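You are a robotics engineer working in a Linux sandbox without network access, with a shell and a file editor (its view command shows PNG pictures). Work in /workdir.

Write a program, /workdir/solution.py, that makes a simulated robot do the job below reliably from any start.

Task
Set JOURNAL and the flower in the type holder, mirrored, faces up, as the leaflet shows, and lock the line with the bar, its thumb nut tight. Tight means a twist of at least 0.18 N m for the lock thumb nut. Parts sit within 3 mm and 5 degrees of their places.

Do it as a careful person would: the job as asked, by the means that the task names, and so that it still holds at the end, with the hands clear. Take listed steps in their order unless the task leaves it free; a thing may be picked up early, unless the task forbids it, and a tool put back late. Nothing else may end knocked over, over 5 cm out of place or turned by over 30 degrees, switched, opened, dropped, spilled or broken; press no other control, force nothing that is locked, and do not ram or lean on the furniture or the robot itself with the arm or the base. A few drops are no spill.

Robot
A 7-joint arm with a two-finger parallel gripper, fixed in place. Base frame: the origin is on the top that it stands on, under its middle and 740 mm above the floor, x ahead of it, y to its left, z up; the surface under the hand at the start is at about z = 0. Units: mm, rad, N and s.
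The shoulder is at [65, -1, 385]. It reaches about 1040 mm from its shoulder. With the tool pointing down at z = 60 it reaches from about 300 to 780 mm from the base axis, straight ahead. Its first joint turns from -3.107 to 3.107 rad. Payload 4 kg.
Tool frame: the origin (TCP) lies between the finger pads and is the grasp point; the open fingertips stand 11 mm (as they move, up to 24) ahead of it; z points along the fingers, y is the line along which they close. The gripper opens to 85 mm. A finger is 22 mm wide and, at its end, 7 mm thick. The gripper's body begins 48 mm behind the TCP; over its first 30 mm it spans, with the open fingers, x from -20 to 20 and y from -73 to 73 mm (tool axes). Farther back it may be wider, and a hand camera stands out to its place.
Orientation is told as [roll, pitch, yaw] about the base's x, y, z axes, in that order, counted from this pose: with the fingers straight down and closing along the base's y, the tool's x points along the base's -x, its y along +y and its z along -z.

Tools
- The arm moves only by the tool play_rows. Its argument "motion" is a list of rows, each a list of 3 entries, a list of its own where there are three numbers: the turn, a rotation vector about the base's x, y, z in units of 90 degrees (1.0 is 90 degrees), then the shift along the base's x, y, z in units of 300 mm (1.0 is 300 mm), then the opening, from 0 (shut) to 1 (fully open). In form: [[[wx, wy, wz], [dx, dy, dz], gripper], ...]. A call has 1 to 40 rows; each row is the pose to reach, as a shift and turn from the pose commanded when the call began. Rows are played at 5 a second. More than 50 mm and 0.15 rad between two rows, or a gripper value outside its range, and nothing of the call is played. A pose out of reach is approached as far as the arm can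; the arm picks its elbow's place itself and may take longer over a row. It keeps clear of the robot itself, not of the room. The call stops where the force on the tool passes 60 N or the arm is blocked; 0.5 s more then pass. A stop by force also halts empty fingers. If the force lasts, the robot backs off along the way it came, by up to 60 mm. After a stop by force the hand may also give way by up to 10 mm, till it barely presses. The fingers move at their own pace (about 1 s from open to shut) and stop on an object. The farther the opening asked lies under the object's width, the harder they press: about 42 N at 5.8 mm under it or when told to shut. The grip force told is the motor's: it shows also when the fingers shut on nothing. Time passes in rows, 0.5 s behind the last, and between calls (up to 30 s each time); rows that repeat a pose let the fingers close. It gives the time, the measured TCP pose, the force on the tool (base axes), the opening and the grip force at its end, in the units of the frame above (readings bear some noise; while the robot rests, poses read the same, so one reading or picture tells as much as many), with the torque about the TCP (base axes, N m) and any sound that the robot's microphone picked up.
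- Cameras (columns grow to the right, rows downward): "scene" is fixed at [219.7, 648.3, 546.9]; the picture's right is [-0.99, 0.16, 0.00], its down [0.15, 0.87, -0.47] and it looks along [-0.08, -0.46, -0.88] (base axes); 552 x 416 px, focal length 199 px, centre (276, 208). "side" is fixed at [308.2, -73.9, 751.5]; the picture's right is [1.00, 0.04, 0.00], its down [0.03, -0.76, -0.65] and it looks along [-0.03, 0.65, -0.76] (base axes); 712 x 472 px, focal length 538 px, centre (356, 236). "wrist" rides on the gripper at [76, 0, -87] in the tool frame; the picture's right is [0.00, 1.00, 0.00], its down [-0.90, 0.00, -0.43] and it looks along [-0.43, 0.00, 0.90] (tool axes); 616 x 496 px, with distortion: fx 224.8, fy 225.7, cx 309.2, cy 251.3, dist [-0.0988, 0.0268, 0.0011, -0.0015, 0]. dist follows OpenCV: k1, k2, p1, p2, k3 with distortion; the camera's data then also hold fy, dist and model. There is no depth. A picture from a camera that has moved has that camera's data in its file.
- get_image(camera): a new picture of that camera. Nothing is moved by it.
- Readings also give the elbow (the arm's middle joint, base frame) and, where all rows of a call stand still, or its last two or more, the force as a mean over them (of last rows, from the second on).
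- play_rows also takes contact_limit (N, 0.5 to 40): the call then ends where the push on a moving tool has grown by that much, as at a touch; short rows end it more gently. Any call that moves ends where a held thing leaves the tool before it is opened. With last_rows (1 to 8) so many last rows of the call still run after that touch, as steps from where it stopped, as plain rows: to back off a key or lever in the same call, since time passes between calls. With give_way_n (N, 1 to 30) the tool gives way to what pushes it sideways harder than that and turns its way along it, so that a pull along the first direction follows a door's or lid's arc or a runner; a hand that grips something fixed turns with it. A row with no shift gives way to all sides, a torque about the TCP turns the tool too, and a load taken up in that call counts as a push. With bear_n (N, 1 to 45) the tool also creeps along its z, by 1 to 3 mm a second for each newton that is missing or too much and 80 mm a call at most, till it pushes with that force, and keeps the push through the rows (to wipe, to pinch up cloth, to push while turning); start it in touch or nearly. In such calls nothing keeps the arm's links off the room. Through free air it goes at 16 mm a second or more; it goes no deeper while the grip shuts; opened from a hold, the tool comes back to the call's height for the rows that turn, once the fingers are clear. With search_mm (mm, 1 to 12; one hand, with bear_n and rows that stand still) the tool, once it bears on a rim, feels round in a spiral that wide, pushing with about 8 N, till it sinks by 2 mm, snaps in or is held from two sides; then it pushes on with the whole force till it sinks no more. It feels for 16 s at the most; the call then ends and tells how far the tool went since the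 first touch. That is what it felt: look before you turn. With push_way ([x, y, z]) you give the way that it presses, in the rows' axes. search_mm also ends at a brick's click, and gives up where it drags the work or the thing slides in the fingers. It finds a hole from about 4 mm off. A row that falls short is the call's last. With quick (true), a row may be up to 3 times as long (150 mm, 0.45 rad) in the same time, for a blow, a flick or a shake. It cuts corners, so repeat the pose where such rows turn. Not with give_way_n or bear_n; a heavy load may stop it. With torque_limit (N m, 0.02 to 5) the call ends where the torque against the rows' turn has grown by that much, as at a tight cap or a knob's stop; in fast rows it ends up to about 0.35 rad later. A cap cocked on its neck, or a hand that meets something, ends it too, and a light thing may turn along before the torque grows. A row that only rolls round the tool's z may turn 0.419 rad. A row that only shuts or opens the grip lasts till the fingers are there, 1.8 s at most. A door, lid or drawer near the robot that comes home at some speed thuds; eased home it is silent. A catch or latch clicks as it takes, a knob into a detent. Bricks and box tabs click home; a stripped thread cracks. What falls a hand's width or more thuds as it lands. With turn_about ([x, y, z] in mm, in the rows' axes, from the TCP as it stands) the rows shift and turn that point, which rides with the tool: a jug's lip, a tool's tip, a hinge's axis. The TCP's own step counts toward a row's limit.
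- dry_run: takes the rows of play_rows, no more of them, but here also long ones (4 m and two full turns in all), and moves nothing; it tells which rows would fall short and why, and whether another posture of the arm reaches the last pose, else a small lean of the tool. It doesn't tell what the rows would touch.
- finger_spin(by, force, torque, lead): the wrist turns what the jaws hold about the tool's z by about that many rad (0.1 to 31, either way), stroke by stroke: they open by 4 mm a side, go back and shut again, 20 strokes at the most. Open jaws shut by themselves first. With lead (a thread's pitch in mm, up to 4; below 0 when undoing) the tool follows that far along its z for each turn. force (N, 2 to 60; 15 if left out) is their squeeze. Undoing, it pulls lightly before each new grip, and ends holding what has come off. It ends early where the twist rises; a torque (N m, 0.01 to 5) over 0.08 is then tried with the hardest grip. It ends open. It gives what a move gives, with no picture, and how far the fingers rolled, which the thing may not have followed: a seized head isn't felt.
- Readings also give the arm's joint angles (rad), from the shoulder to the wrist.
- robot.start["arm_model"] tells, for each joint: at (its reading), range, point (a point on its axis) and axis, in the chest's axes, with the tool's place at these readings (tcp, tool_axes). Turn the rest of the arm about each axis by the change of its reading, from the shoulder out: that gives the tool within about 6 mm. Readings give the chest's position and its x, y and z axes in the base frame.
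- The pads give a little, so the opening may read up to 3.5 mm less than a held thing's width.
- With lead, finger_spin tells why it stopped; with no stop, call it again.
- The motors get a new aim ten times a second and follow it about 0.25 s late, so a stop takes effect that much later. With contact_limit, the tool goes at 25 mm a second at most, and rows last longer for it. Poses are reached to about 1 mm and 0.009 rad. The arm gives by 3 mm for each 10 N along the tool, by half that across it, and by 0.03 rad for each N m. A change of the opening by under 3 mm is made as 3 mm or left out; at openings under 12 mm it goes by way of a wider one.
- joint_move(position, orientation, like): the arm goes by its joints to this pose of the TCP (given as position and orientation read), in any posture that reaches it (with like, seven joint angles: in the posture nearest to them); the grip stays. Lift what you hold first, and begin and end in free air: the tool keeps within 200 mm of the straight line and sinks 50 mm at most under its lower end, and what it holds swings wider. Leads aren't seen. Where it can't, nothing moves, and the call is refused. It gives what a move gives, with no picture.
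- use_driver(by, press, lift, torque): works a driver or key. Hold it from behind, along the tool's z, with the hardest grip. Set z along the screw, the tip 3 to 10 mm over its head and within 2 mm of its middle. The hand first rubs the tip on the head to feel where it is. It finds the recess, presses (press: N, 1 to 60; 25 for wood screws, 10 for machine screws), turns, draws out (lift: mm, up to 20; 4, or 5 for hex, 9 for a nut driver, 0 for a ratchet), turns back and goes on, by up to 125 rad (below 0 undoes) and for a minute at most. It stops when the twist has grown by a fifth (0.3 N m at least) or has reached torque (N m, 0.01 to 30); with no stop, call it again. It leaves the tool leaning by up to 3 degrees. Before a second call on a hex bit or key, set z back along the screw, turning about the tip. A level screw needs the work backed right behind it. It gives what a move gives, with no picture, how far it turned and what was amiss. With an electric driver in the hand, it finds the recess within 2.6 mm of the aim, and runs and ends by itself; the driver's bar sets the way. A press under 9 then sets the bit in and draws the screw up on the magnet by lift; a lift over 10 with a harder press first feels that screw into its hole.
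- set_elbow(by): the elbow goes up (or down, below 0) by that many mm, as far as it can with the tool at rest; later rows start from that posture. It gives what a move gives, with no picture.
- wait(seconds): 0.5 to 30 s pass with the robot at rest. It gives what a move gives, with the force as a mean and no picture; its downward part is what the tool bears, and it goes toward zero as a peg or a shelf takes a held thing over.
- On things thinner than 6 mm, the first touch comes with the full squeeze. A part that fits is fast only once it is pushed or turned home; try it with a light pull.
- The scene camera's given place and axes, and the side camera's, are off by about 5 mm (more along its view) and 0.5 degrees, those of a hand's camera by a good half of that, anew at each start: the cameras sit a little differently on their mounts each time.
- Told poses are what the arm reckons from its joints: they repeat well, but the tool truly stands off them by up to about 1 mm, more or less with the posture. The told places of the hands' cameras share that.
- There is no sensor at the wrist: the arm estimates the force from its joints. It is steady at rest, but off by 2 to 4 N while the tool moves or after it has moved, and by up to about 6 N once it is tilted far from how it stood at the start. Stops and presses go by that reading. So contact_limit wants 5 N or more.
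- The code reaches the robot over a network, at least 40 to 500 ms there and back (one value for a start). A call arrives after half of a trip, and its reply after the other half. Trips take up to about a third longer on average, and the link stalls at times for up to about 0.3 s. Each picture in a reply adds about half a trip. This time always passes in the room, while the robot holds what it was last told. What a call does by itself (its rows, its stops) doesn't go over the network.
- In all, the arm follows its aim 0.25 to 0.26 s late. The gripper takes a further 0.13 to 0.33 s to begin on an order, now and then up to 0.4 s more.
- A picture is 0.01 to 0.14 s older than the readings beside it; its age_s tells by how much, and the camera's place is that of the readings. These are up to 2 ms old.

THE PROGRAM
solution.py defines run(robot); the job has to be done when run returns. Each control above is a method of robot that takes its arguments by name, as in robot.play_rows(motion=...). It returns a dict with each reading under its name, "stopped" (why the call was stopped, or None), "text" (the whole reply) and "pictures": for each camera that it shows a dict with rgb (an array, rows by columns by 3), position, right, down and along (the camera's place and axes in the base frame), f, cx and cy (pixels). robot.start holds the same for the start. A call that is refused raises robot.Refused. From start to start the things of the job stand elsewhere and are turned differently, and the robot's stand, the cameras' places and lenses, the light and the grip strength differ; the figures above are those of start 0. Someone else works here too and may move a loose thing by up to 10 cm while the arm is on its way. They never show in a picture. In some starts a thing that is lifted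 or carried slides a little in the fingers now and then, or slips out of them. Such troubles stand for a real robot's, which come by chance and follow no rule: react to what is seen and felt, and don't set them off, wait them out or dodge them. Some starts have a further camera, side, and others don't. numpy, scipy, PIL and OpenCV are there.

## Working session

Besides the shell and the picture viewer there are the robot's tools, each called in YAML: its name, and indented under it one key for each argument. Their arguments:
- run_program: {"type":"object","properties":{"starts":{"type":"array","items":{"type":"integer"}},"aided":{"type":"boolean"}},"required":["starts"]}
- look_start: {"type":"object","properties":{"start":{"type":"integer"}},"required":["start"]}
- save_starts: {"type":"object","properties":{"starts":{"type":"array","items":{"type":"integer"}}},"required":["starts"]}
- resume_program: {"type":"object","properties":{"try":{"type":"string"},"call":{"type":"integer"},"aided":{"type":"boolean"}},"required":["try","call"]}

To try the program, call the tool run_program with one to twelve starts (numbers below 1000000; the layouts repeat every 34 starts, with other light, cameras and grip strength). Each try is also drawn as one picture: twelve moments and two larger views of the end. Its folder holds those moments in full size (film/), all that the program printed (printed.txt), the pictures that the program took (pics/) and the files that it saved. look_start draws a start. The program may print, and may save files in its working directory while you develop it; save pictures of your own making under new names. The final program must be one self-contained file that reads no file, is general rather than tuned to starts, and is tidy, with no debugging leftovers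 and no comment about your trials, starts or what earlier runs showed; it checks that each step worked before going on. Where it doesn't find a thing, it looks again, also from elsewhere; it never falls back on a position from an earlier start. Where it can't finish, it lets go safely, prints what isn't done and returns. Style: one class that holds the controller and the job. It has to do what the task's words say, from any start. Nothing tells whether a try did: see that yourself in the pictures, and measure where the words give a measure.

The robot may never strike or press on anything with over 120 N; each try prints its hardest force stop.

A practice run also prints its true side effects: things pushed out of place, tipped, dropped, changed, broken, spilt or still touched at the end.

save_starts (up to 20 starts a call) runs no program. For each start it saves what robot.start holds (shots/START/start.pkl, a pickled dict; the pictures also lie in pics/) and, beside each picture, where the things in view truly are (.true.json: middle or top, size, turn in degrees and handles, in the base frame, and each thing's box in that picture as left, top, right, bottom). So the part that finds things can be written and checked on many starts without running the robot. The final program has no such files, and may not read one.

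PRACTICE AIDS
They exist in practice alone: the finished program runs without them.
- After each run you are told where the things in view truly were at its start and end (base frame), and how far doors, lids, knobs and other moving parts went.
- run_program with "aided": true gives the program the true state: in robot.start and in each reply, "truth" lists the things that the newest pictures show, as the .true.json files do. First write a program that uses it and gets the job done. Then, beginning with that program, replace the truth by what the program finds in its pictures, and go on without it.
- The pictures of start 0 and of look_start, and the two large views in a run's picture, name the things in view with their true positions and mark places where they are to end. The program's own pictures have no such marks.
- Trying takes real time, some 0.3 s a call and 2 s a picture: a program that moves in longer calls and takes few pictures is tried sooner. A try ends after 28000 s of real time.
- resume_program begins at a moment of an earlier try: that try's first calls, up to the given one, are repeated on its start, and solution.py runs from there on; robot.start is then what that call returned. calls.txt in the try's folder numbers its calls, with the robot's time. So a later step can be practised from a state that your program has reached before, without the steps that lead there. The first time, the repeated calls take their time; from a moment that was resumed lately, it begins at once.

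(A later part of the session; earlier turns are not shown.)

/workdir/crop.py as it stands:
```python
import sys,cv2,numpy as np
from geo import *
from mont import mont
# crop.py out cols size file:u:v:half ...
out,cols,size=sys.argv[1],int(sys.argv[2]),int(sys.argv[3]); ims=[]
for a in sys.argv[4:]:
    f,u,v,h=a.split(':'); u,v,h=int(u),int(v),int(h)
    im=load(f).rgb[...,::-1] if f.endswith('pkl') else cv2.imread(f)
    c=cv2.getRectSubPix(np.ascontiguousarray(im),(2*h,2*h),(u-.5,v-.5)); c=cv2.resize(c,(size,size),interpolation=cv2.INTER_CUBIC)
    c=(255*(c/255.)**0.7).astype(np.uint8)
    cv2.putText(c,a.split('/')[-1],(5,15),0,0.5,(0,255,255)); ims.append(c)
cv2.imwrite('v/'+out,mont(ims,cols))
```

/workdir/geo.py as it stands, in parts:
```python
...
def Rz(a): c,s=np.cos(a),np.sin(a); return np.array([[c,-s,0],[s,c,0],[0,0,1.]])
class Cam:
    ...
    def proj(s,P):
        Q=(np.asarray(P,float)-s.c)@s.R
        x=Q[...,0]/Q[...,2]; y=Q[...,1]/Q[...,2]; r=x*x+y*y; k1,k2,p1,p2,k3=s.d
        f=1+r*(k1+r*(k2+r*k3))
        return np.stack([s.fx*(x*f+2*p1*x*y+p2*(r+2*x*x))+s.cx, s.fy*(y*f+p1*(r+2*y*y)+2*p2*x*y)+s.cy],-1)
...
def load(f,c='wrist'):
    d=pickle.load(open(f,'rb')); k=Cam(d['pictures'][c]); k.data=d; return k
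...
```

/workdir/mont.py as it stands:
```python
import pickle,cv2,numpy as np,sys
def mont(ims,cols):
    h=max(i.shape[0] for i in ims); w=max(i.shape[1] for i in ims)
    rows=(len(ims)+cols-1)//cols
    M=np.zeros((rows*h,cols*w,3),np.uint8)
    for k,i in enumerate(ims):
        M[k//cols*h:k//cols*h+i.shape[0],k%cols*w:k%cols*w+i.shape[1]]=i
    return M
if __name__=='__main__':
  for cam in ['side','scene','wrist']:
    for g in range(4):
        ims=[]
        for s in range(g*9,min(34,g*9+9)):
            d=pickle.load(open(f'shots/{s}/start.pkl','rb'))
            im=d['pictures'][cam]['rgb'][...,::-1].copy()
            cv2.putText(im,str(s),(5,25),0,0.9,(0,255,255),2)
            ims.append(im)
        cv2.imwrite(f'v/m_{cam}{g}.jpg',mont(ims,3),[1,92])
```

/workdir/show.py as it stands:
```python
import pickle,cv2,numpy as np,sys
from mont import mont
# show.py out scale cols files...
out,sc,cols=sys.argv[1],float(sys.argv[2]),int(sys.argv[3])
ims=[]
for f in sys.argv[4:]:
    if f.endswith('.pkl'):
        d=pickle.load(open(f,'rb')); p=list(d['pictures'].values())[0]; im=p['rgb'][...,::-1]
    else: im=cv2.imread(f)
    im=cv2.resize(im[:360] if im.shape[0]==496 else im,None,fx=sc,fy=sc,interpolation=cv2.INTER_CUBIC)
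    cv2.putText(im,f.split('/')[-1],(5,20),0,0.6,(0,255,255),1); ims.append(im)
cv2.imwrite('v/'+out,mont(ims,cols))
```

View /workdir/v/a.jpg

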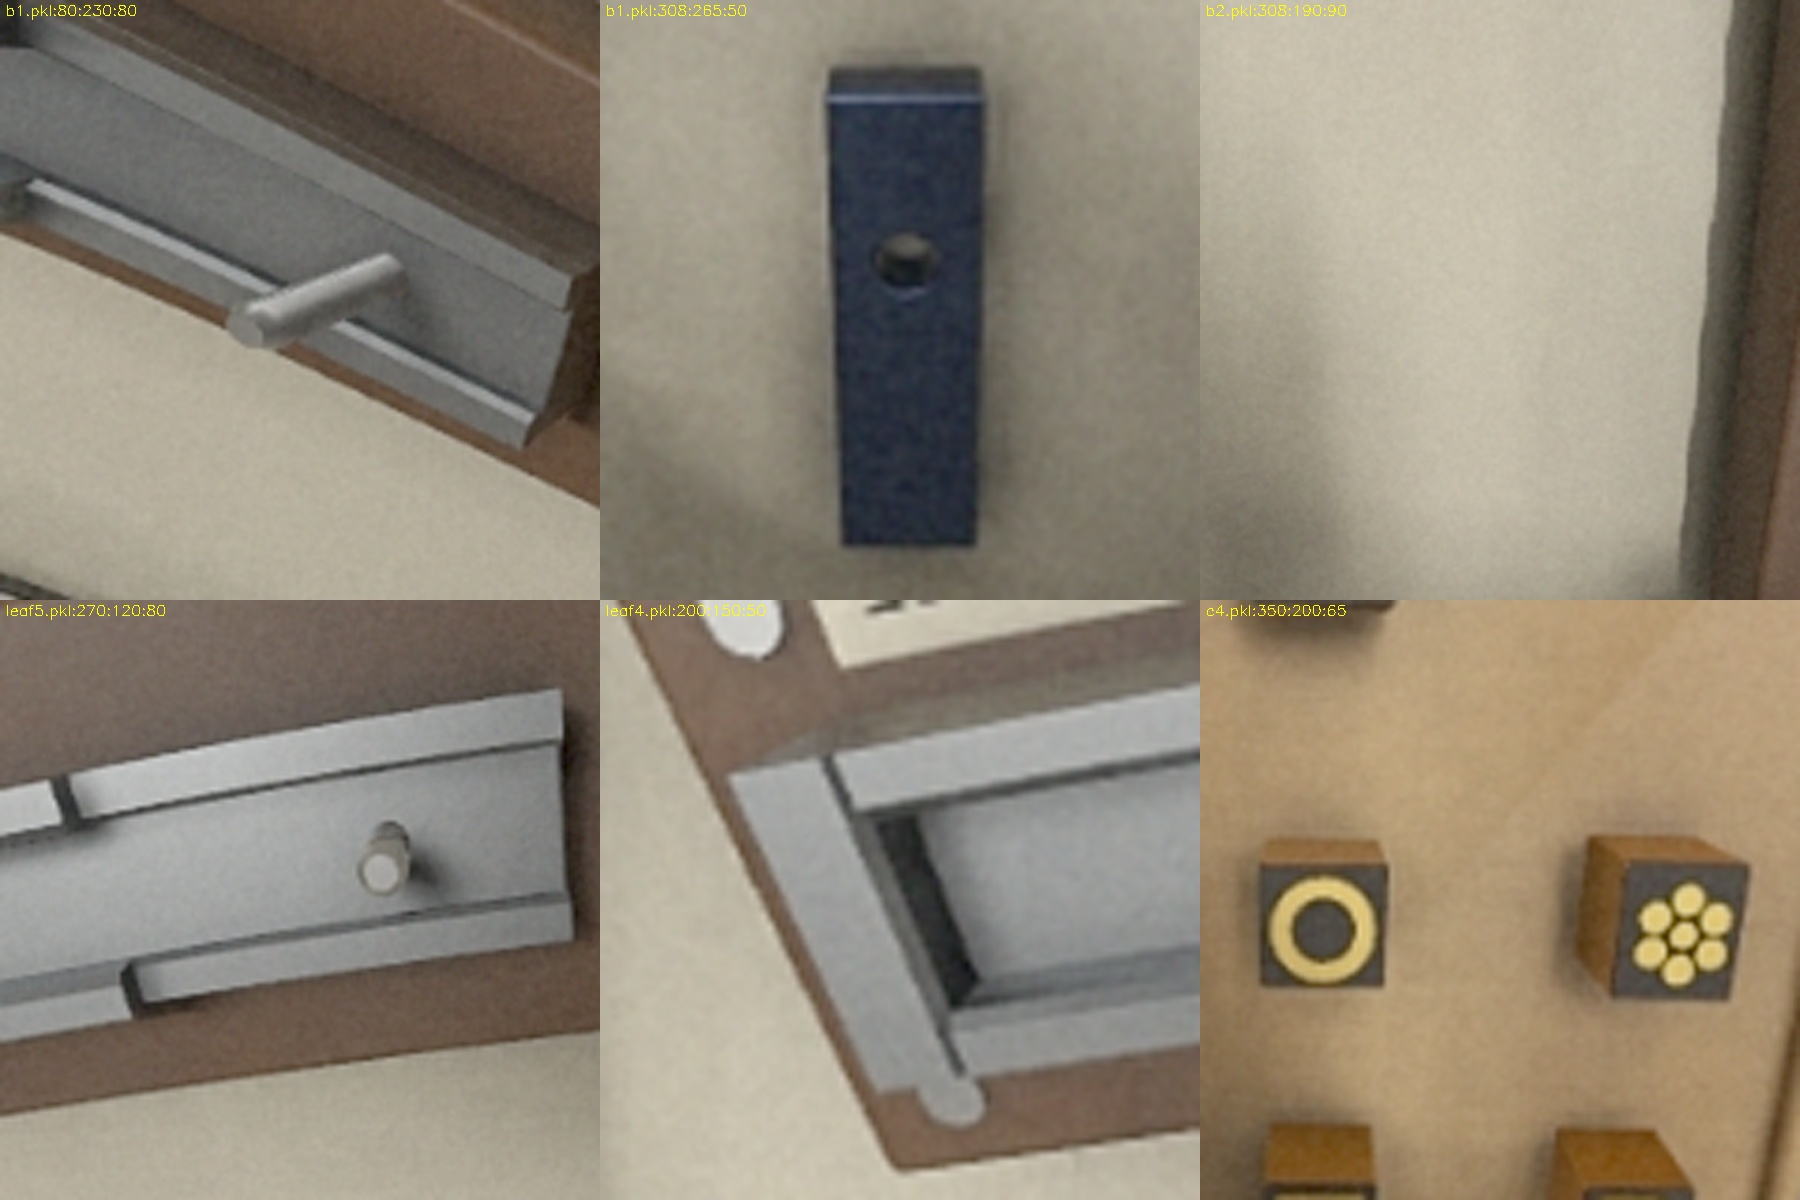

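```bash
cd /workdir; cat > fitmodel.py <<'E'
from geo import *
from mont import mont
from scipy.optimize import least_squares
from scipy.ndimage import map_coordinates
import copy,sys
files=[f'runs/004_start1/h{i}.pkl' for i in range(15)]+[f'runs/004_start1/b{i}.pkl' for i in range(3)]+[f'runs/003_start1/{n}.pkl' for n in 'hold1 hold2 hold3 hold4 hold5 hold6 hold7 leaf4 leaf5 leaf2'.split()]
cams=[load(f) for f in files]
P0=dict(X=443.5,Y=206.5,yaw=0,zb=22,L=120,W=35,sx=108.5,sy=25.5,sr=4,sz=0.6,lx0=26,lx1=101,ly0=-32,ly1=-19.5,
 x0=-97,xs=-31,xi=92,xe=100,yo=15,yt=10,zf=34,zl=38,zh=44,stx=-74.5,stz=56,str=2,yi=9,xit=92,
 tx=0,ty=0,tz=0,rx=0,ry=0,rz=0,xfi=91,styy=0)
names=list(P0)
def seg(a,b,n,tag): 
    a=np.array(a,float);b=np.array(b,float);t=(np.arange(n)+.5)/n*0.9+0.05
    return a+t[:,None]*(b-a),np.tile((b-a)/np.linalg.norm(b-a),(n,1)),[tag]*n
def circ(c,r,n,tag):
    t=np.arange(n)/n*2*np.pi
    return np.array(c,float)+r*np.c_[np.cos(t),np.sin(t),0*t],np.c_[-np.sin(t),np.cos(t),0*t],[tag]*n
def model(p):
    g=lambda *k:[p[i] for i in k]; E=[]
    L,W,zb=g('L','W','zb')
    for s in(1,-1):
        E+=[seg((-L,s*W,zb-.5),(L,s*W,zb-.5),20,f'base y{s}'),seg((s*L,-W,zb-.5),(s*L,W,zb-.5),10,f'base x{s}')]
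        for t in(1,-1): E.append(circ((s*p['sx'],t*p['sy'],zb+p['sz']),p['sr'],12,'screw'))
        E+=[seg((p['x0'],s*p['yo'],p['zl']),(p['xs'],s*p['yo'],p['zl']),10,'lowout'),seg((p['xs'],s*p['yo'],p['zh']),(p['xe'],s*p['yo'],p['zh']),16,'highout'),
            seg((p['x0'],s*p['yt'],p['zl']),(p['xs'],s*p['yt'],p['zl']),10,'lowin'),seg((p['xs'],s*p['yt'],p['zh']),(p['xi'],s*p['yt'],p['zh']),16,'highin'),
            seg((p['x0'],s*p['yi'],p['zf']),(p['xi'],s*p['yi'],p['zf']),16,'floor'),
            seg((p['x0'],s*p['yt'],p['zl']),(p['x0'],s*p['yo'],p['zl']),3,'lowend'),seg((p['xs'],s*p['yt'],p['zh']),(p['xs'],s*p['yo'],p['zh']),3,'step')]
    E+=[seg((p['xe'],-14,p['zh']),(p['xe'],14,p['zh']),8,'end'),seg((p['xit'],-9,p['zh']),(p['xit'],9,p['zh']),8,'endin'),seg((p['xfi'],-8,p['zf']),(p['xfi'],8,p['zf']),8,'endfloor'),seg((p['x0'],-8,p['zf']),(p['x0'],8,p['zf']),8,'floorend')]
    a,b,c,d=g('lx0','lx1','ly0','ly1'); z=zb+0.1
    E+=[seg((a,c,z),(b,c,z),10,'label'),seg((a,d,z),(b,d,z),10,'label'),seg((a,c,z),(a,d,z),5,'label'),seg((b,c,z),(b,d,z),5,'label')]
    E.append(circ((p['stx'],p['styy'],p['stz']),p['str'],10,'stud'))
    P=np.vstack([e[0] for e in E]);T=np.vstack([e[1] for e in E]);tags=sum([e[2] for e in E],[])
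    boxes=[((p['x0'],s*p['yi'],zb),(p['xs'],s*p['yo'],p['zl']-1)) for s in (1,-1)]+[((p['xs'],s*p['yi'],zb),(p['xe'],s*p['yo'],p['zh']-1)) for s in (1,-1)]+[((p['xfi'],-15,zb),(p['xe'],15,p['zh']-1)),((p['x0'],-15,zb),(p['xe'],15,p['zf']))]
    boxes+=[((p['x0'],s*p['yt'],zb),(p['xs'],s*p['yo'],p['zl'])) for s in (1,-1)]+[((p['xs'],s*p['yt'],zb),(p['xe'],s*p['yo'],p['zh'])) for s in (1,-1)]
    return P,T,np.array(tags),boxes
def corrected(k,p,d):
    c=copy.copy(k); c.c=k.c+k.R@np.array([p['tx'],p['ty'],p['tz']])+d[:3]; c.R=k.R@Rot.from_rotvec((np.array([p['rx'],p['ry'],p['rz']])+d[3:])/1000).as_matrix(); return c
def world(p,P): return P@Rz(p['yaw']/1000).T+[p['X'],p['Y'],0]
def visible(P,c,boxes,tags):
    v=np.ones(len(P),bool); d=c-P
    for a,b in boxes:
        m=np.where((tags=='label')|(tags=='screw')|np.char.startswith(tags,'base'),-1.0,0.1)[:,None]
        lo=np.minimum(a,b)+m; hi=np.maximum(a,b)-m
        t1=(lo-P)/d;t2=(hi-P)/d; tn=np.minimum(t1,t2).max(1); tf=np.maximum(t1,t2).min(1)
        v&=~((tn<tf)&(tf>0))
    for s in (1,-1):
        v&=~((tags==f'base y{s}')&(c[1]*s>30)); v&=~((tags==f'base x{s}')&(c[0]*s>115))
    return v
def measure(k,p,d,rng):
    P,T,tags,boxes=model(p); c=corrected(k,p,d)
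    uv=c.proj(world(p,P)); t=c.proj(world(p,P+0.1*T))-uv; t/=np.linalg.norm(t,axis=1)[:,None]; n=np.c_[-t[:,1],t[:,0]]
    Q=(world(p,P)-c.c)@c.R
    ok=visible(P,(c.c-[p['X'],p['Y'],0])@Rz(p['yaw']/1000),boxes,tags)&(uv[:,0]>6)&(uv[:,0]<610)&(uv[:,1]>6)&((uv[:,1]<280)|((uv[:,1]<380)&(abs(uv[:,0]-309)<60)))&(Q[:,2]>0.45*np.linalg.norm(Q,axis=1))
    s=np.arange(-rng,rng+.01,.25); im=cv2.GaussianBlur(k.rgb.astype(np.float32),(0,0),0.5)
    X=uv[:,None]+s[None,:,None]*n[:,None]
    def smp(X): return np.stack([sum(map_coordinates(im[...,ch],[X[...,1]+a*t[:,None,1],X[...,0]+a*t[:,None,0]],order=3) for a in (0,)) for ch in range(3)],-1)
    G=np.linalg.norm(smp(X+.5*n[:,None])-smp(X-.5*n[:,None]),axis=-1)
    pk=(G[:,1:-1]>=G[:,:-2])&(G[:,1:-1]>G[:,2:]); sc=np.where(pk,G[:,1:-1]*np.exp(-(s[1:-1]/rng)**2),0); j=sc.argmax(1)+1; i=np.arange(len(P))
    a,b,cc=G[i,j-1],G[i,j],G[i,j+1]; off=s[j]+.25*.5*(a-cc)/np.minimum(a-2*b+cc,-1e-6)
    ok&=(sc.max(1)>0)&(b>14)
    return np.where(ok)[0],(uv+off[:,None]*n)[ok],n[ok]
p=dict(P0); D=np.zeros((len(cams),6))
for it,rng in enumerate([5,4,3,2,1.5,1.5,1.2]):
    M=[measure(k,p,d,rng) for k,d in zip(cams,D)]
    free=it>=1
    def res(x):
        q=dict(zip(names,x)); P,T,tags,_=model(q); Pw=world(q,P); r=[]; DD=x[len(names):].reshape(-1,6)
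        for k,d,(i,uv,n) in zip(cams,DD,M): r.append(((corrected(k,q,d).proj(Pw[i])-uv)*n).sum(1)/0.25)
        r=np.concatenate(r); r=np.sign(r)*np.sqrt(2*np.log1p(r*r/2))
        return np.r_[r,(DD/[.4,.4,.4,1,1,1]).ravel()*(1 if free else 10),(x[:len(names)]-list(P0.values()))/5]
    x=np.r_[list(p.values()),D.ravel()]
    for _ in range(4):
        r=res(x); J=np.array([(res(x+1e-3*e)-r)/1e-3 for e in np.eye(len(x))]).T; x=x-np.linalg.solve(J.T@J,J.T@r)
    p=dict(zip(names,x)); D=x[len(names):].reshape(-1,6)
    print(rng,np.std(r))
print({k:round(float(v),2) for k,v in p.items()}); print(np.round(D,1))
ims=[]
for j in [2,8,12,16,25,26]:
    k=cams[j]; P,T,tags,_=model(p); uv=corrected(k,p,D[j]).proj(world(p,P)); i=M[j][0]
    im=cv2.resize(k.rgb[...,::-1],None,fx=3,fy=3,interpolation=cv2.INTER_CUBIC)
    for u in uv[i]: cv2.circle(im,tuple(np.round((u*3+1)*16).astype(int)),20,(0,255,0),-1,16,4)
    c=np.clip((uv[i].mean(0)*3).astype(int),[500,330],[1348,1100]); ims.append(im[c[1]-330:c[1]+330,c[0]-500:c[0]+500])
cv2.imwrite('v/a.jpg',mont(ims,2))
E
time python3 fitmodel.py
```

```text
5 1.7745898869473167
4 1.2120401395762044
3 1.0590366247053924
2 0.9302068507220619
1.5 0.873877045412668
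1.5 0.8748057826194339
1.2 0.8241153339173961
{'X': 444.36, 'Y': 206.35, 'yaw': -1.0, 'zb': 23.33, 'L': 119.5, 'W': 34.55, 'sx': 107.02, 'sy': 25.02, 'sr': 3.75, 'sz': 1.2, 'lx0': 26.06, 'lx1': 100.28, 'ly0': -31.16, 'ly1': -18.93, 'x0': -94.17, 'xs': -30.32, 'xi': 91.17, 'xe': 94.53, 'yo': 15.0, 'yt': 10.27, 'zf': 35.24, 'zl': 38.52, 'zh': 45.37, 'stx': -73.72, 'stz': 55.63, 'str': 1.72, 'yi': 8.93, 'xit': 92.33, 'tx': 0.2, 'ty': -2.23, 'tz': -0.57, 'rx': -3.96, 'ry': -3.09, 'rz': 2.31, 'xfi': 93.08, 'styy': 0.04}
[[ 0.2 -0.2 -0.2  0.7 -0.8 -0.4]
 [ 0.4  0.1  0.1  0.7 -1.  -0.4]
 [ 0.5  0.1 -0.1  0.2  0.2  0.6]
 [ 0.3  0.1 -0.3 -0.8 -0.2 -0.4]
 [-0.3  0.3 -0.5  1.4 -0.1 -0.9]
 [ 0.1  0.3  0.1  0.2 -0.   0. ]
 [ 0.2  0.2  0.1  0.8 -0.3 -0.6]
 [ 0.3  0.3  0.   0.7 -0.6  1.1]
 [-0.1  0.5 -0.1  0.4  0.4  0.6]
 [ 0.1  0.3  0.2  1.3  0.3  0.3]
 [-0.   0.1 -0.   1.4  0.3  0.7]
 [ 0.3 -0.1 -0.4 -0.8  0.   0.9]
 [-0.1  0.   0.4 -0.5 -0.5  0.8]
 [-0.  -0.3  0.1 -0.8 -0.7  0.5]
 [-0.6  0.  -0.5 -0.4 -0.9  0.2]
 [ 0.   0.2  0.2  0.8 -0.1 -1.1]
 [-0.1 -0.3  0.6 -0.9 -0.5 -0.2]
 [-0.   0.2  0.   0.2  0.   1. ]
 [ 0.   0.  -0.   0.5  0.9  0.6]
 [ 0.1 -0.   0.3  0.9  0.6  0.5]
 [-0.1  0.   0.2  0.7  1.2 -0.3]
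 [ 0.1 -0.2  0.3 -1.5 -0.6  0.4]
 [ 0.2 -0.2  0.3 -1.6 -1.   0.1]
 [ 0.1 -0.2  0.2 -0.9 -0.4  0.1]
 [-0.1 -0.1 -0.1  0.1  1.  -0.8]
 [ 0.2  1.7  0.1 -1.6  0.5  0.6]
 [-0.   1.6 -0.2 -2.1  0.1 -1. ]
 [ 0.  -1.   0.1  0.7  2.2 -2.9]]/workdir/fitmodel.py:44: RuntimeWarning: divide by zero encountered in divide
  t1=(lo-P)/d;t2=(hi-P)/d; tn=np.minimum(t1,t2).max(1); tf=np.maximum(t1,t2).min(1)

real	0m19.719s
user	0m22.201s
sys	0m0.309s
```

View /workdir/v/a.jpg

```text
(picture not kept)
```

```bash
cd /workdir; python3 - <<'E'
from geo import *
A=np.zeros((3,3));b=np.zeros(3)
for n,(x,y) in dict(h12=(369.3,217.5),h8=(351,188.5),h3=(331.5,200.3),h13=(344,218.5),h1=(352,202.3)).items():
    k=load(f'runs/004_start1/{n}.pkl'); d=np.array([x,y,22.])-k.c; d/=np.linalg.norm(d); c=k.c+k.R@[.2,-2.2,-.6]; d=k.R@Rot.from_rotvec([-.004,-.003,.0023]).as_matrix()@k.R.T@d
    M=np.eye(3)-np.outer(d,d); A+=M; b+=M@c
print(np.linalg.solve(A,b)-[444.36,206.35,0])
E
sed -i "s/'hold1 hold2 hold3 hold4 hold5 hold6 hold7 leaf4 leaf5 leaf2'/'hold1 hold2 hold3 hold4 hold5 hold6 hold7'/; s/for j in \[2,8,12,16,25,26\]/for j in [8,12,16,20]/" fitmodel.py
python3 - <<'E'
s=open('/workdir/fitmodel.py').read()
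a=s.index('P0=dict'); b=s.index('names=')
s=s[:a]+"""P0=dict(X=444.4,Y=206.35,yaw=-1,zb=23.3,L=119.5,W=34.5,sx=107,sy=25,sr=3.75,sz=1.2,lx0=26,lx1=100.3,ly0=-31.2,ly1=-19,
 x0=-94.2,xs=-30.3,xi=93,xe=102.5,yo=15,yt=10.3,zf=35.2,zl=38.5,zh=45.4,stx=-71,stz=60,str=2,yi=8.9,xit=94,
 tx=0.2,ty=-2.2,tz=-.6,rx=-4,ry=-3,rz=2.3,xfi=93,styy=0,ze=47)
"""+s[b:]
s=s.replace("seg((p['xe'],-14,p['zh']),(p['xe'],14,p['zh']),8,'end'),seg((p['xit'],-9,p['zh']),(p['xit'],9,p['zh']),8,'endin')","seg((p['xe'],-14,p['ze']),(p['xe'],14,p['ze']),8,'end'),seg((p['xit'],-9,p['ze']),(p['xit'],9,p['ze']),8,'endin'),seg((95,15,p['ze']),(102,15,p['ze']),3,'e'),seg((95,-15,p['ze']),(102,-15,p['ze']),3,'e')").replace("(p['xe'],s*p['yo'],p['zh']),16,'highout'","(p['xi'],s*p['yo'],p['zh']),16,'highout'").replace("[5,4,3,2,1.5,1.5,1.2]","[3,2,2,1.5,1.5,1.2]")
open('/workdir/fitmodel.py','w').write(s)
E
python3 fitmodel.py 2>/dev/null | head -8
```

```text
[-70.0678687   -0.33500661  54.71289978]
3 0.9666412216907566
2 0.853554321630521
2 0.8595002585454139
1.5 0.8172956306170114
1.5 0.8171449832012261
1.2 0.782245042985162
{'X': 444.36, 'Y': 206.44, 'yaw': -0.88, 'zb': 29.77, 'L': 119.57, 'W': 34.59, 'sx': 107.07, 'sy': 25.02, 'sr': 3.76, 'sz': 1.21, 'lx0': 26.03, 'lx1': 100.33, 'ly0': -31.19, 'ly1': -18.89, 'x0': -94.22, 'xs': -30.32, 'xi': 91.61, 'xe': 103.21, 'yo': 15.0, 'yt': 10.26, 'zf': 41.7, 'zl': 45.01, 'zh': 51.98, 'stx': -71.37, 'stz': 65.03, 'str': 1.94, 'yi': 8.96, 'xit': 94.59, 'tx': 0.18, 'ty': 0.51, 'tz': -6.55, 'rx': -3.44, 'ry': -3.33, 'rz': 2.28, 'xfi': 93.11, 'styy': -0.44, 'ze': 51.75}
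[[ 0.3 -0.1 -0.2 -0.1 -0.7 -0.5]
```

View /workdir/v/a.jpg

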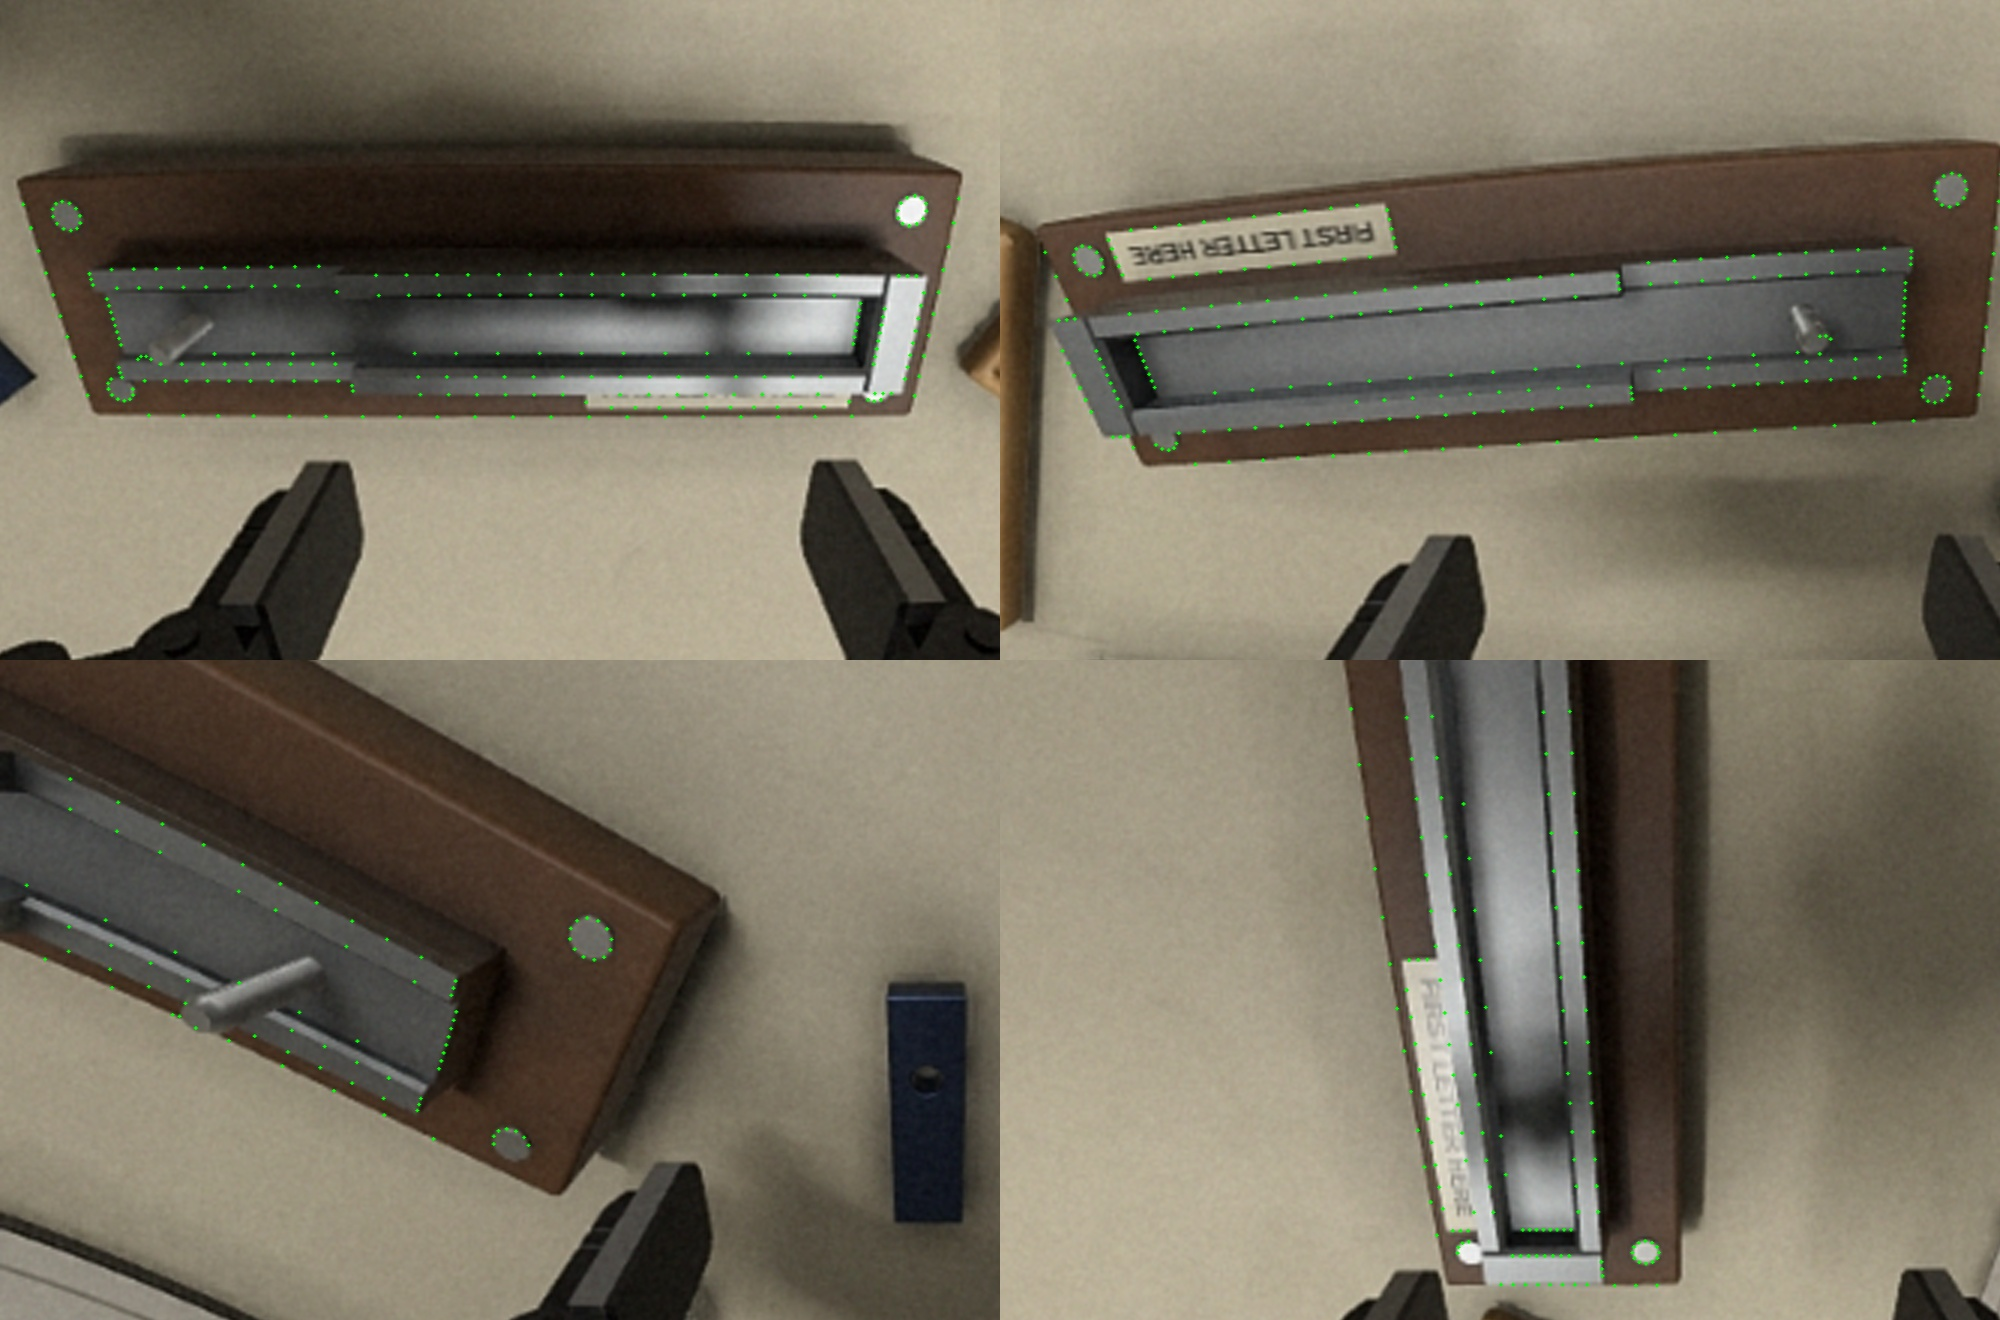

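```bash
cd /workdir
cat > lib0.py <<'E'
import numpy as np, pickle, time
from scipy.spatial.transform import Rotation as Rot
R0=np.diag([-1.,1.,-1.])
def Rof(o): return Rot.from_euler('xyz',o).as_matrix()@R0
def ori(yaw,pitch=0.): return Rot.from_euler('z',yaw).as_matrix()@Rot.from_euler('y',pitch).as_matrix()@R0
def Rz(a): return Rot.from_euler('z',a).as_matrix()
class Arm:
    def __init__(s,robot):
        s.r=robot; s.last=robot.start; s.g=s.last['opening']/85 if s.last['opening']<84 else 1.; s.sync(); s.n=0; s.log=[]
    def sync(s):
        s.p=np.array(s.last['position'],float); s.R=Rof(s.last['orientation'])
    def extra(s):
        return [l for l in s.last['text'].split('\n') if l.split(':')[0] not in ('time_s','position','orientation','wrist_force','torque','opening','gripper_force','joint angles','elbow','chest position','chest axes',"joints allow a turn about the tool's z of")]
    def go(s,p,R=None,g=None,step=40,astep=0.14,hold=1,**kw):
        p=np.array(p,float); R=s.R if R is None else R
        if g is not None: s.g=g
        w=Rot.from_matrix(R@s.R.T).as_rotvec(); d=p-s.p
        n=int(max(1,np.ceil(np.linalg.norm(d)/step),np.ceil(np.linalg.norm(w)/astep)))
        rows=[[list(w*k/n/(np.pi/2)),list(d*k/n/300),s.g] for k in list(range(1,n+1))+[n]*hold]
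        s.last=s.r.play_rows(motion=rows,**kw)
        m=np.array(s.last['position']); Rm=Rof(s.last['orientation'])
        s.p,s.R=p,R
        if s.last['stopped'] or 'out of reach' in s.last['text'] or 'bear_n' in kw or 'give_way_n' in kw: s.sync()
        print(s.last['time_s'],'go',np.round(p,1),'err',np.round(m-p,1),np.round(Rot.from_matrix(Rm@R.T).as_rotvec()*1000).astype(int),s.last['wrist_force'],s.last['opening'],s.last['gripper_force'],s.last['stopped'] or '',s.extra() or '')
        return s.last
    def call(s,name,**kw):
        s.last=getattr(s.r,name)(**kw); s.sync(); print(name,kw,s.last['time_s'],s.last['position'],s.last['orientation'],s.last['wrist_force'],s.last['torque'],s.last['opening'],s.last['stopped'],s.extra(),[k for k in s.last if k not in s.r.start])
    def snap(s,name,cam='wrist'):
        r=s.r.get_image(camera=cam)
        r=dict(r); r['arm']={k:v for k,v in s.last.items() if k!='pictures'}
        pickle.dump(r,open(name+'.pkl','wb'))
        return r
E
cat lib0.py > solution.py; cat >> solution.py <<'E'
def run(robot):
    a=Arm(robot); pi=np.pi
    H=lambda x,y,z: np.array([444.36+x,206.44+y,z])
    a.go([470,150,300],ori(-1.5))
    a.go([470,150,300],ori(-3.14),g=0)
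    a.go([470,120,40],ori(pi)); a.go([470,120,15],step=2,contact_limit=6); a.call('wait',seconds=0.5); a.go([470,120,100])
    a.go(H(98,0,100)); a.go(H(98,0,85)); a.go(H(98,0,65),step=1,contact_limit=6); a.call('wait',seconds=0.5); a.go(H(98,0,110))
    a.go(H(-70.5,0,110)); a.go(H(-70.5,0,98)); a.go(H(-70.5,0,78),step=1,contact_limit=6); a.call('wait',seconds=0.5); a.go(H(-70.5,0,120),g=0.4)
    C=lambda i,j: np.array([718.3,194.9,0])+Rz(-pi/6)@np.array([-69+46*i,48.5-48*j,0])
    x=93.1
    for n,(i,j),w in [('j',(3,0),11),('o',(2,1),17),('u',(1,2),15),('r',(3,1),14),('n',(1,1),16),('a',(0,0),18),('l',(0,1),12),('f',(2,2),19)]:
        t=dict(j=0.3,r=0.15).get(n,0)
        R=ori(pi-pi/6,t); dz=18+11*np.sin(t); tip=C(i,j)+[0,0,dz]
        print(n,R[:,2])
        p=tip-24*R[:,2]
        a.go(p+[0,0,65],R,g=0.4); a.go(p+[0,0,30]); a.snap(n+'_hover'); a.go(p,step=15); a.snap(n+'_down'); a.go(p,g=0,hold=0); a.snap(n+'_grip'); a.go(p+[0,0,70]); a.snap(n+'_up')
        R=ori(pi,t); q=H(x-w/2-2,0,42+dz-5)-24*R[:,2]
        a.go(q+[0,0,33],R); a.go(q+[0,0,27]); a.snap(n+'_over'); a.go(q+[0,0,0.7],step=4,contact_limit=8); a.go(q+[3,0,0.7],step=1,contact_limit=8); a.snap(n+'_in')
        a.go(a.p,g=0.3,hold=0); a.go(a.p+[0,0,35]); a.snap(n+'_set')
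        x-=w
    a.go(H(-30,0,130)); a.snap('line')
E
```

```text
(no output)
```

run_program:
  starts: [1]
  aided: true

```text
start 1: the program ran to its end; ended at 219 s after 162 calls; force stops 0; side effects: none; picture: runs/005_start1/film.png
truly, at the start (base frame, mm): letter j type middle [802.0, 202.0, 17.0], turned -30.0 degrees; letter o type middle [738.0, 184.0, 17.0], turned -30.0 degrees; letter u type middle [674.0, 166.0, 17.0], turned -30.0 degrees; letter r type middle [778.0, 160.0, 17.0], turned -30.0 degrees; letter n type middle [699.0, 207.0, 17.0], turned -30.0 degrees; letter a type middle [683.0, 272.0, 17.0], turned -30.0 degrees; letter l type middle [659.0, 230.0, 17.0], turned -30.0 degrees; flower type middle [714.0, 142.0, 17.0], turned -30.0 degrees; lock bar middle [263.0, 191.0, 5.0], turned 122.0 degrees; lock thumb nut middle [292.0, 285.0, 6.0], turned -11.0 degrees; letter t type middle [635.0, 189.0, 17.0], turned -30.0 degrees; letter d type middle [723.0, 248.0, 17.0], turned -30.0 degrees; type case middle [718.0, 195.0, 6.0], turned -30.0 degrees; leaflet middle [459.0, 457.0, 133.0], turned -7.0 degrees; letter e type middle [763.0, 225.0, 17.0], turned -30.0 degrees
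truly, at the end (base frame, mm): letter j type middle [532.0, 206.0, 52.0], turned 0.0 degrees; letter o type middle [518.0, 206.0, 52.0], turned 1.0 degrees; letter u type middle [503.0, 206.0, 52.0], turned 1.0 degrees; letter r type middle [488.0, 206.0, 52.0], turned 2.0 degrees; letter n type middle [473.0, 206.0, 52.0], turned 1.0 degrees; letter a type middle [456.0, 206.0, 52.0], turned 1.0 degrees; letter l type middle [441.0, 206.0, 52.0], turned 1.0 degrees; flower type middle [426.0, 206.0, 52.0], turned 0.0 degrees; lock bar middle [263.0, 191.0, 5.0], turned 122.0 degrees; lock thumb nut middle [292.0, 285.0, 6.0], turned -11.0 degrees; letter t type middle [635.0, 189.0, 17.0], turned -30.0 degrees; leaflet middle [459.0, 457.0, 133.0], turned -7.0 degrees; type case middle [718.0, 195.0, 6.0], turned -30.0 degrees; letter d type middle [723.0, 248.0, 17.0], turned -30.0 degrees; letter e type middle [763.0, 225.0, 17.0], turned -30.0 degrees; foil proof board middle [90.0, 436.0, 2.0], turned 6.0 degrees
-1.2, -0.8] 16.8 29.7  ['mean force: [-1.78, -1.12, -0.87]']
181.6 go [658.8 229.8 112. ] err [-0.4 -0.  -0.3] [3 1 2] [-1.1, -0.3, -1.9] 16.8 30.0  
184.3 go [438.5 206.4 112. ] err [-0.9  0.7  0.1] [-2  3 -2] [-0.4, -0.5, -1.1] 16.8 30.1  
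185.6 go [438.5 206.4 106. ] err [-0.4  0.3 -0.5] [-2  3 -2] [0.0, -0.5, -1.0] 16.8 29.6  
188.4 go [438.5 206.4  79.7] err [-0.4  0.4  7.5] [-2  3 -4] [-0.4, -1.0, 1.3] 16.8 29.8 stopped in row 7: the force on the tool changed by as much as was asked; the commanded pose now lies on the row's line, as far along as the tool got ["stopped in row 7: the force on the tool changed by as much as was asked; the commanded pose now lies on the row's line, as far along as the tool got"]
190.6 go [441.5 206.4  79.7] err [-1.8 -0.4  7. ] [0 0 0] [0.6, -0.4, 0.4] 16.8 29.4 stopped in row 7: the force on the tool changed by as much as was asked; the commanded pose now lies on the row's line, as far along as the tool got ["stopped in row 7: the force on the tool changed by as much as was asked; the commanded pose now lies on the row's line, as far along as the tool got"]
192.6 go [439.7 206.   86.7] err [-0.9  0.2 -1. ] [0 0 2] [0.0, -0.4, -0.1] 26.0 0.0  ['mean force: [0.44, -0.49, 0.72]']
193.8 go [439.7 206.  121.7] err [-1.3  0.6 -1.2] [ 2 -1  2] [0.5, -0.1, -1.9] 26.0 0.0  
f [ 0.  0. -1.]
196.9 go [714.5 142.3 107. ] err [-1.4  0.4 -1.3] [-4  0  3] [0.4, -1.3, -0.3] 34.0 0.0  
198.2 go [714.5 142.3  72. ] err [-1.3  1.  -1.5] [-4  0  5] [-0.2, -1.8, -1.3] 34.0 0.2  
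200.1 go [714.5 142.3  42. ] err [-1.6  1.3 -0.8] [-3 -1  5] [0.0, -2.8, -1.5] 34.0 0.1  
202.3 go [714.5 142.3  42. ] err [-1.6  1.3 -0.5] [-3 -1  5] [0.1, -2.9, -1.3] 16.8 29.7  ['mean force: [0.12, -2.81, -1.38]']
204.2 go [714.5 142.3 112. ] err [-1.1  0.7 -1.3] [-4  0  5] [1.3, -0.8, -1.4] 16.8 29.8  
207.4 go [423.  206.4 112. ] err [-1.6  0.8 -1. ] [ 0 -1  2] [0.9, -0.3, -1.3] 16.8 29.8  
208.6 go [423.  206.4 106. ] err [-0.8  0.8 -1. ] [ 0 -1  2] [0.6, -0.2, -0.9] 16.8 29.8  
211.6 go [423.  206.4  79.7] err [-1.1  0.2 -1.3] [-3  0  0] [-0.7, -2.5, -1.3] 16.8 30.0  
213.2 go [426.  206.4  79.7] err [-1.8  0.4 -1. ] [-3  0  0] [-1.4, -2.6, -0.7] 16.8 30.0  
215.2 go [426.  206.4  79.7] err [-1.4  1.1 -0.9] [ 5  0 -1] [-0.2, 0.0, -1.1] 26.0 0.1  ['mean force: [-0.5, -0.93, -0.8]']
216.4 go [426.  206.4 114.7] err [-0.9  0.7 -0.8] [ 5 -2  0] [0.1, -1.4, -1.9] 26.0 0.0  
218.2 go [414.4 206.4 130. ] err [-1.5  0.6 -0.5] [ 5 -2  0] [-0.4, -2.0, -1.8] 26.0 0.0
```

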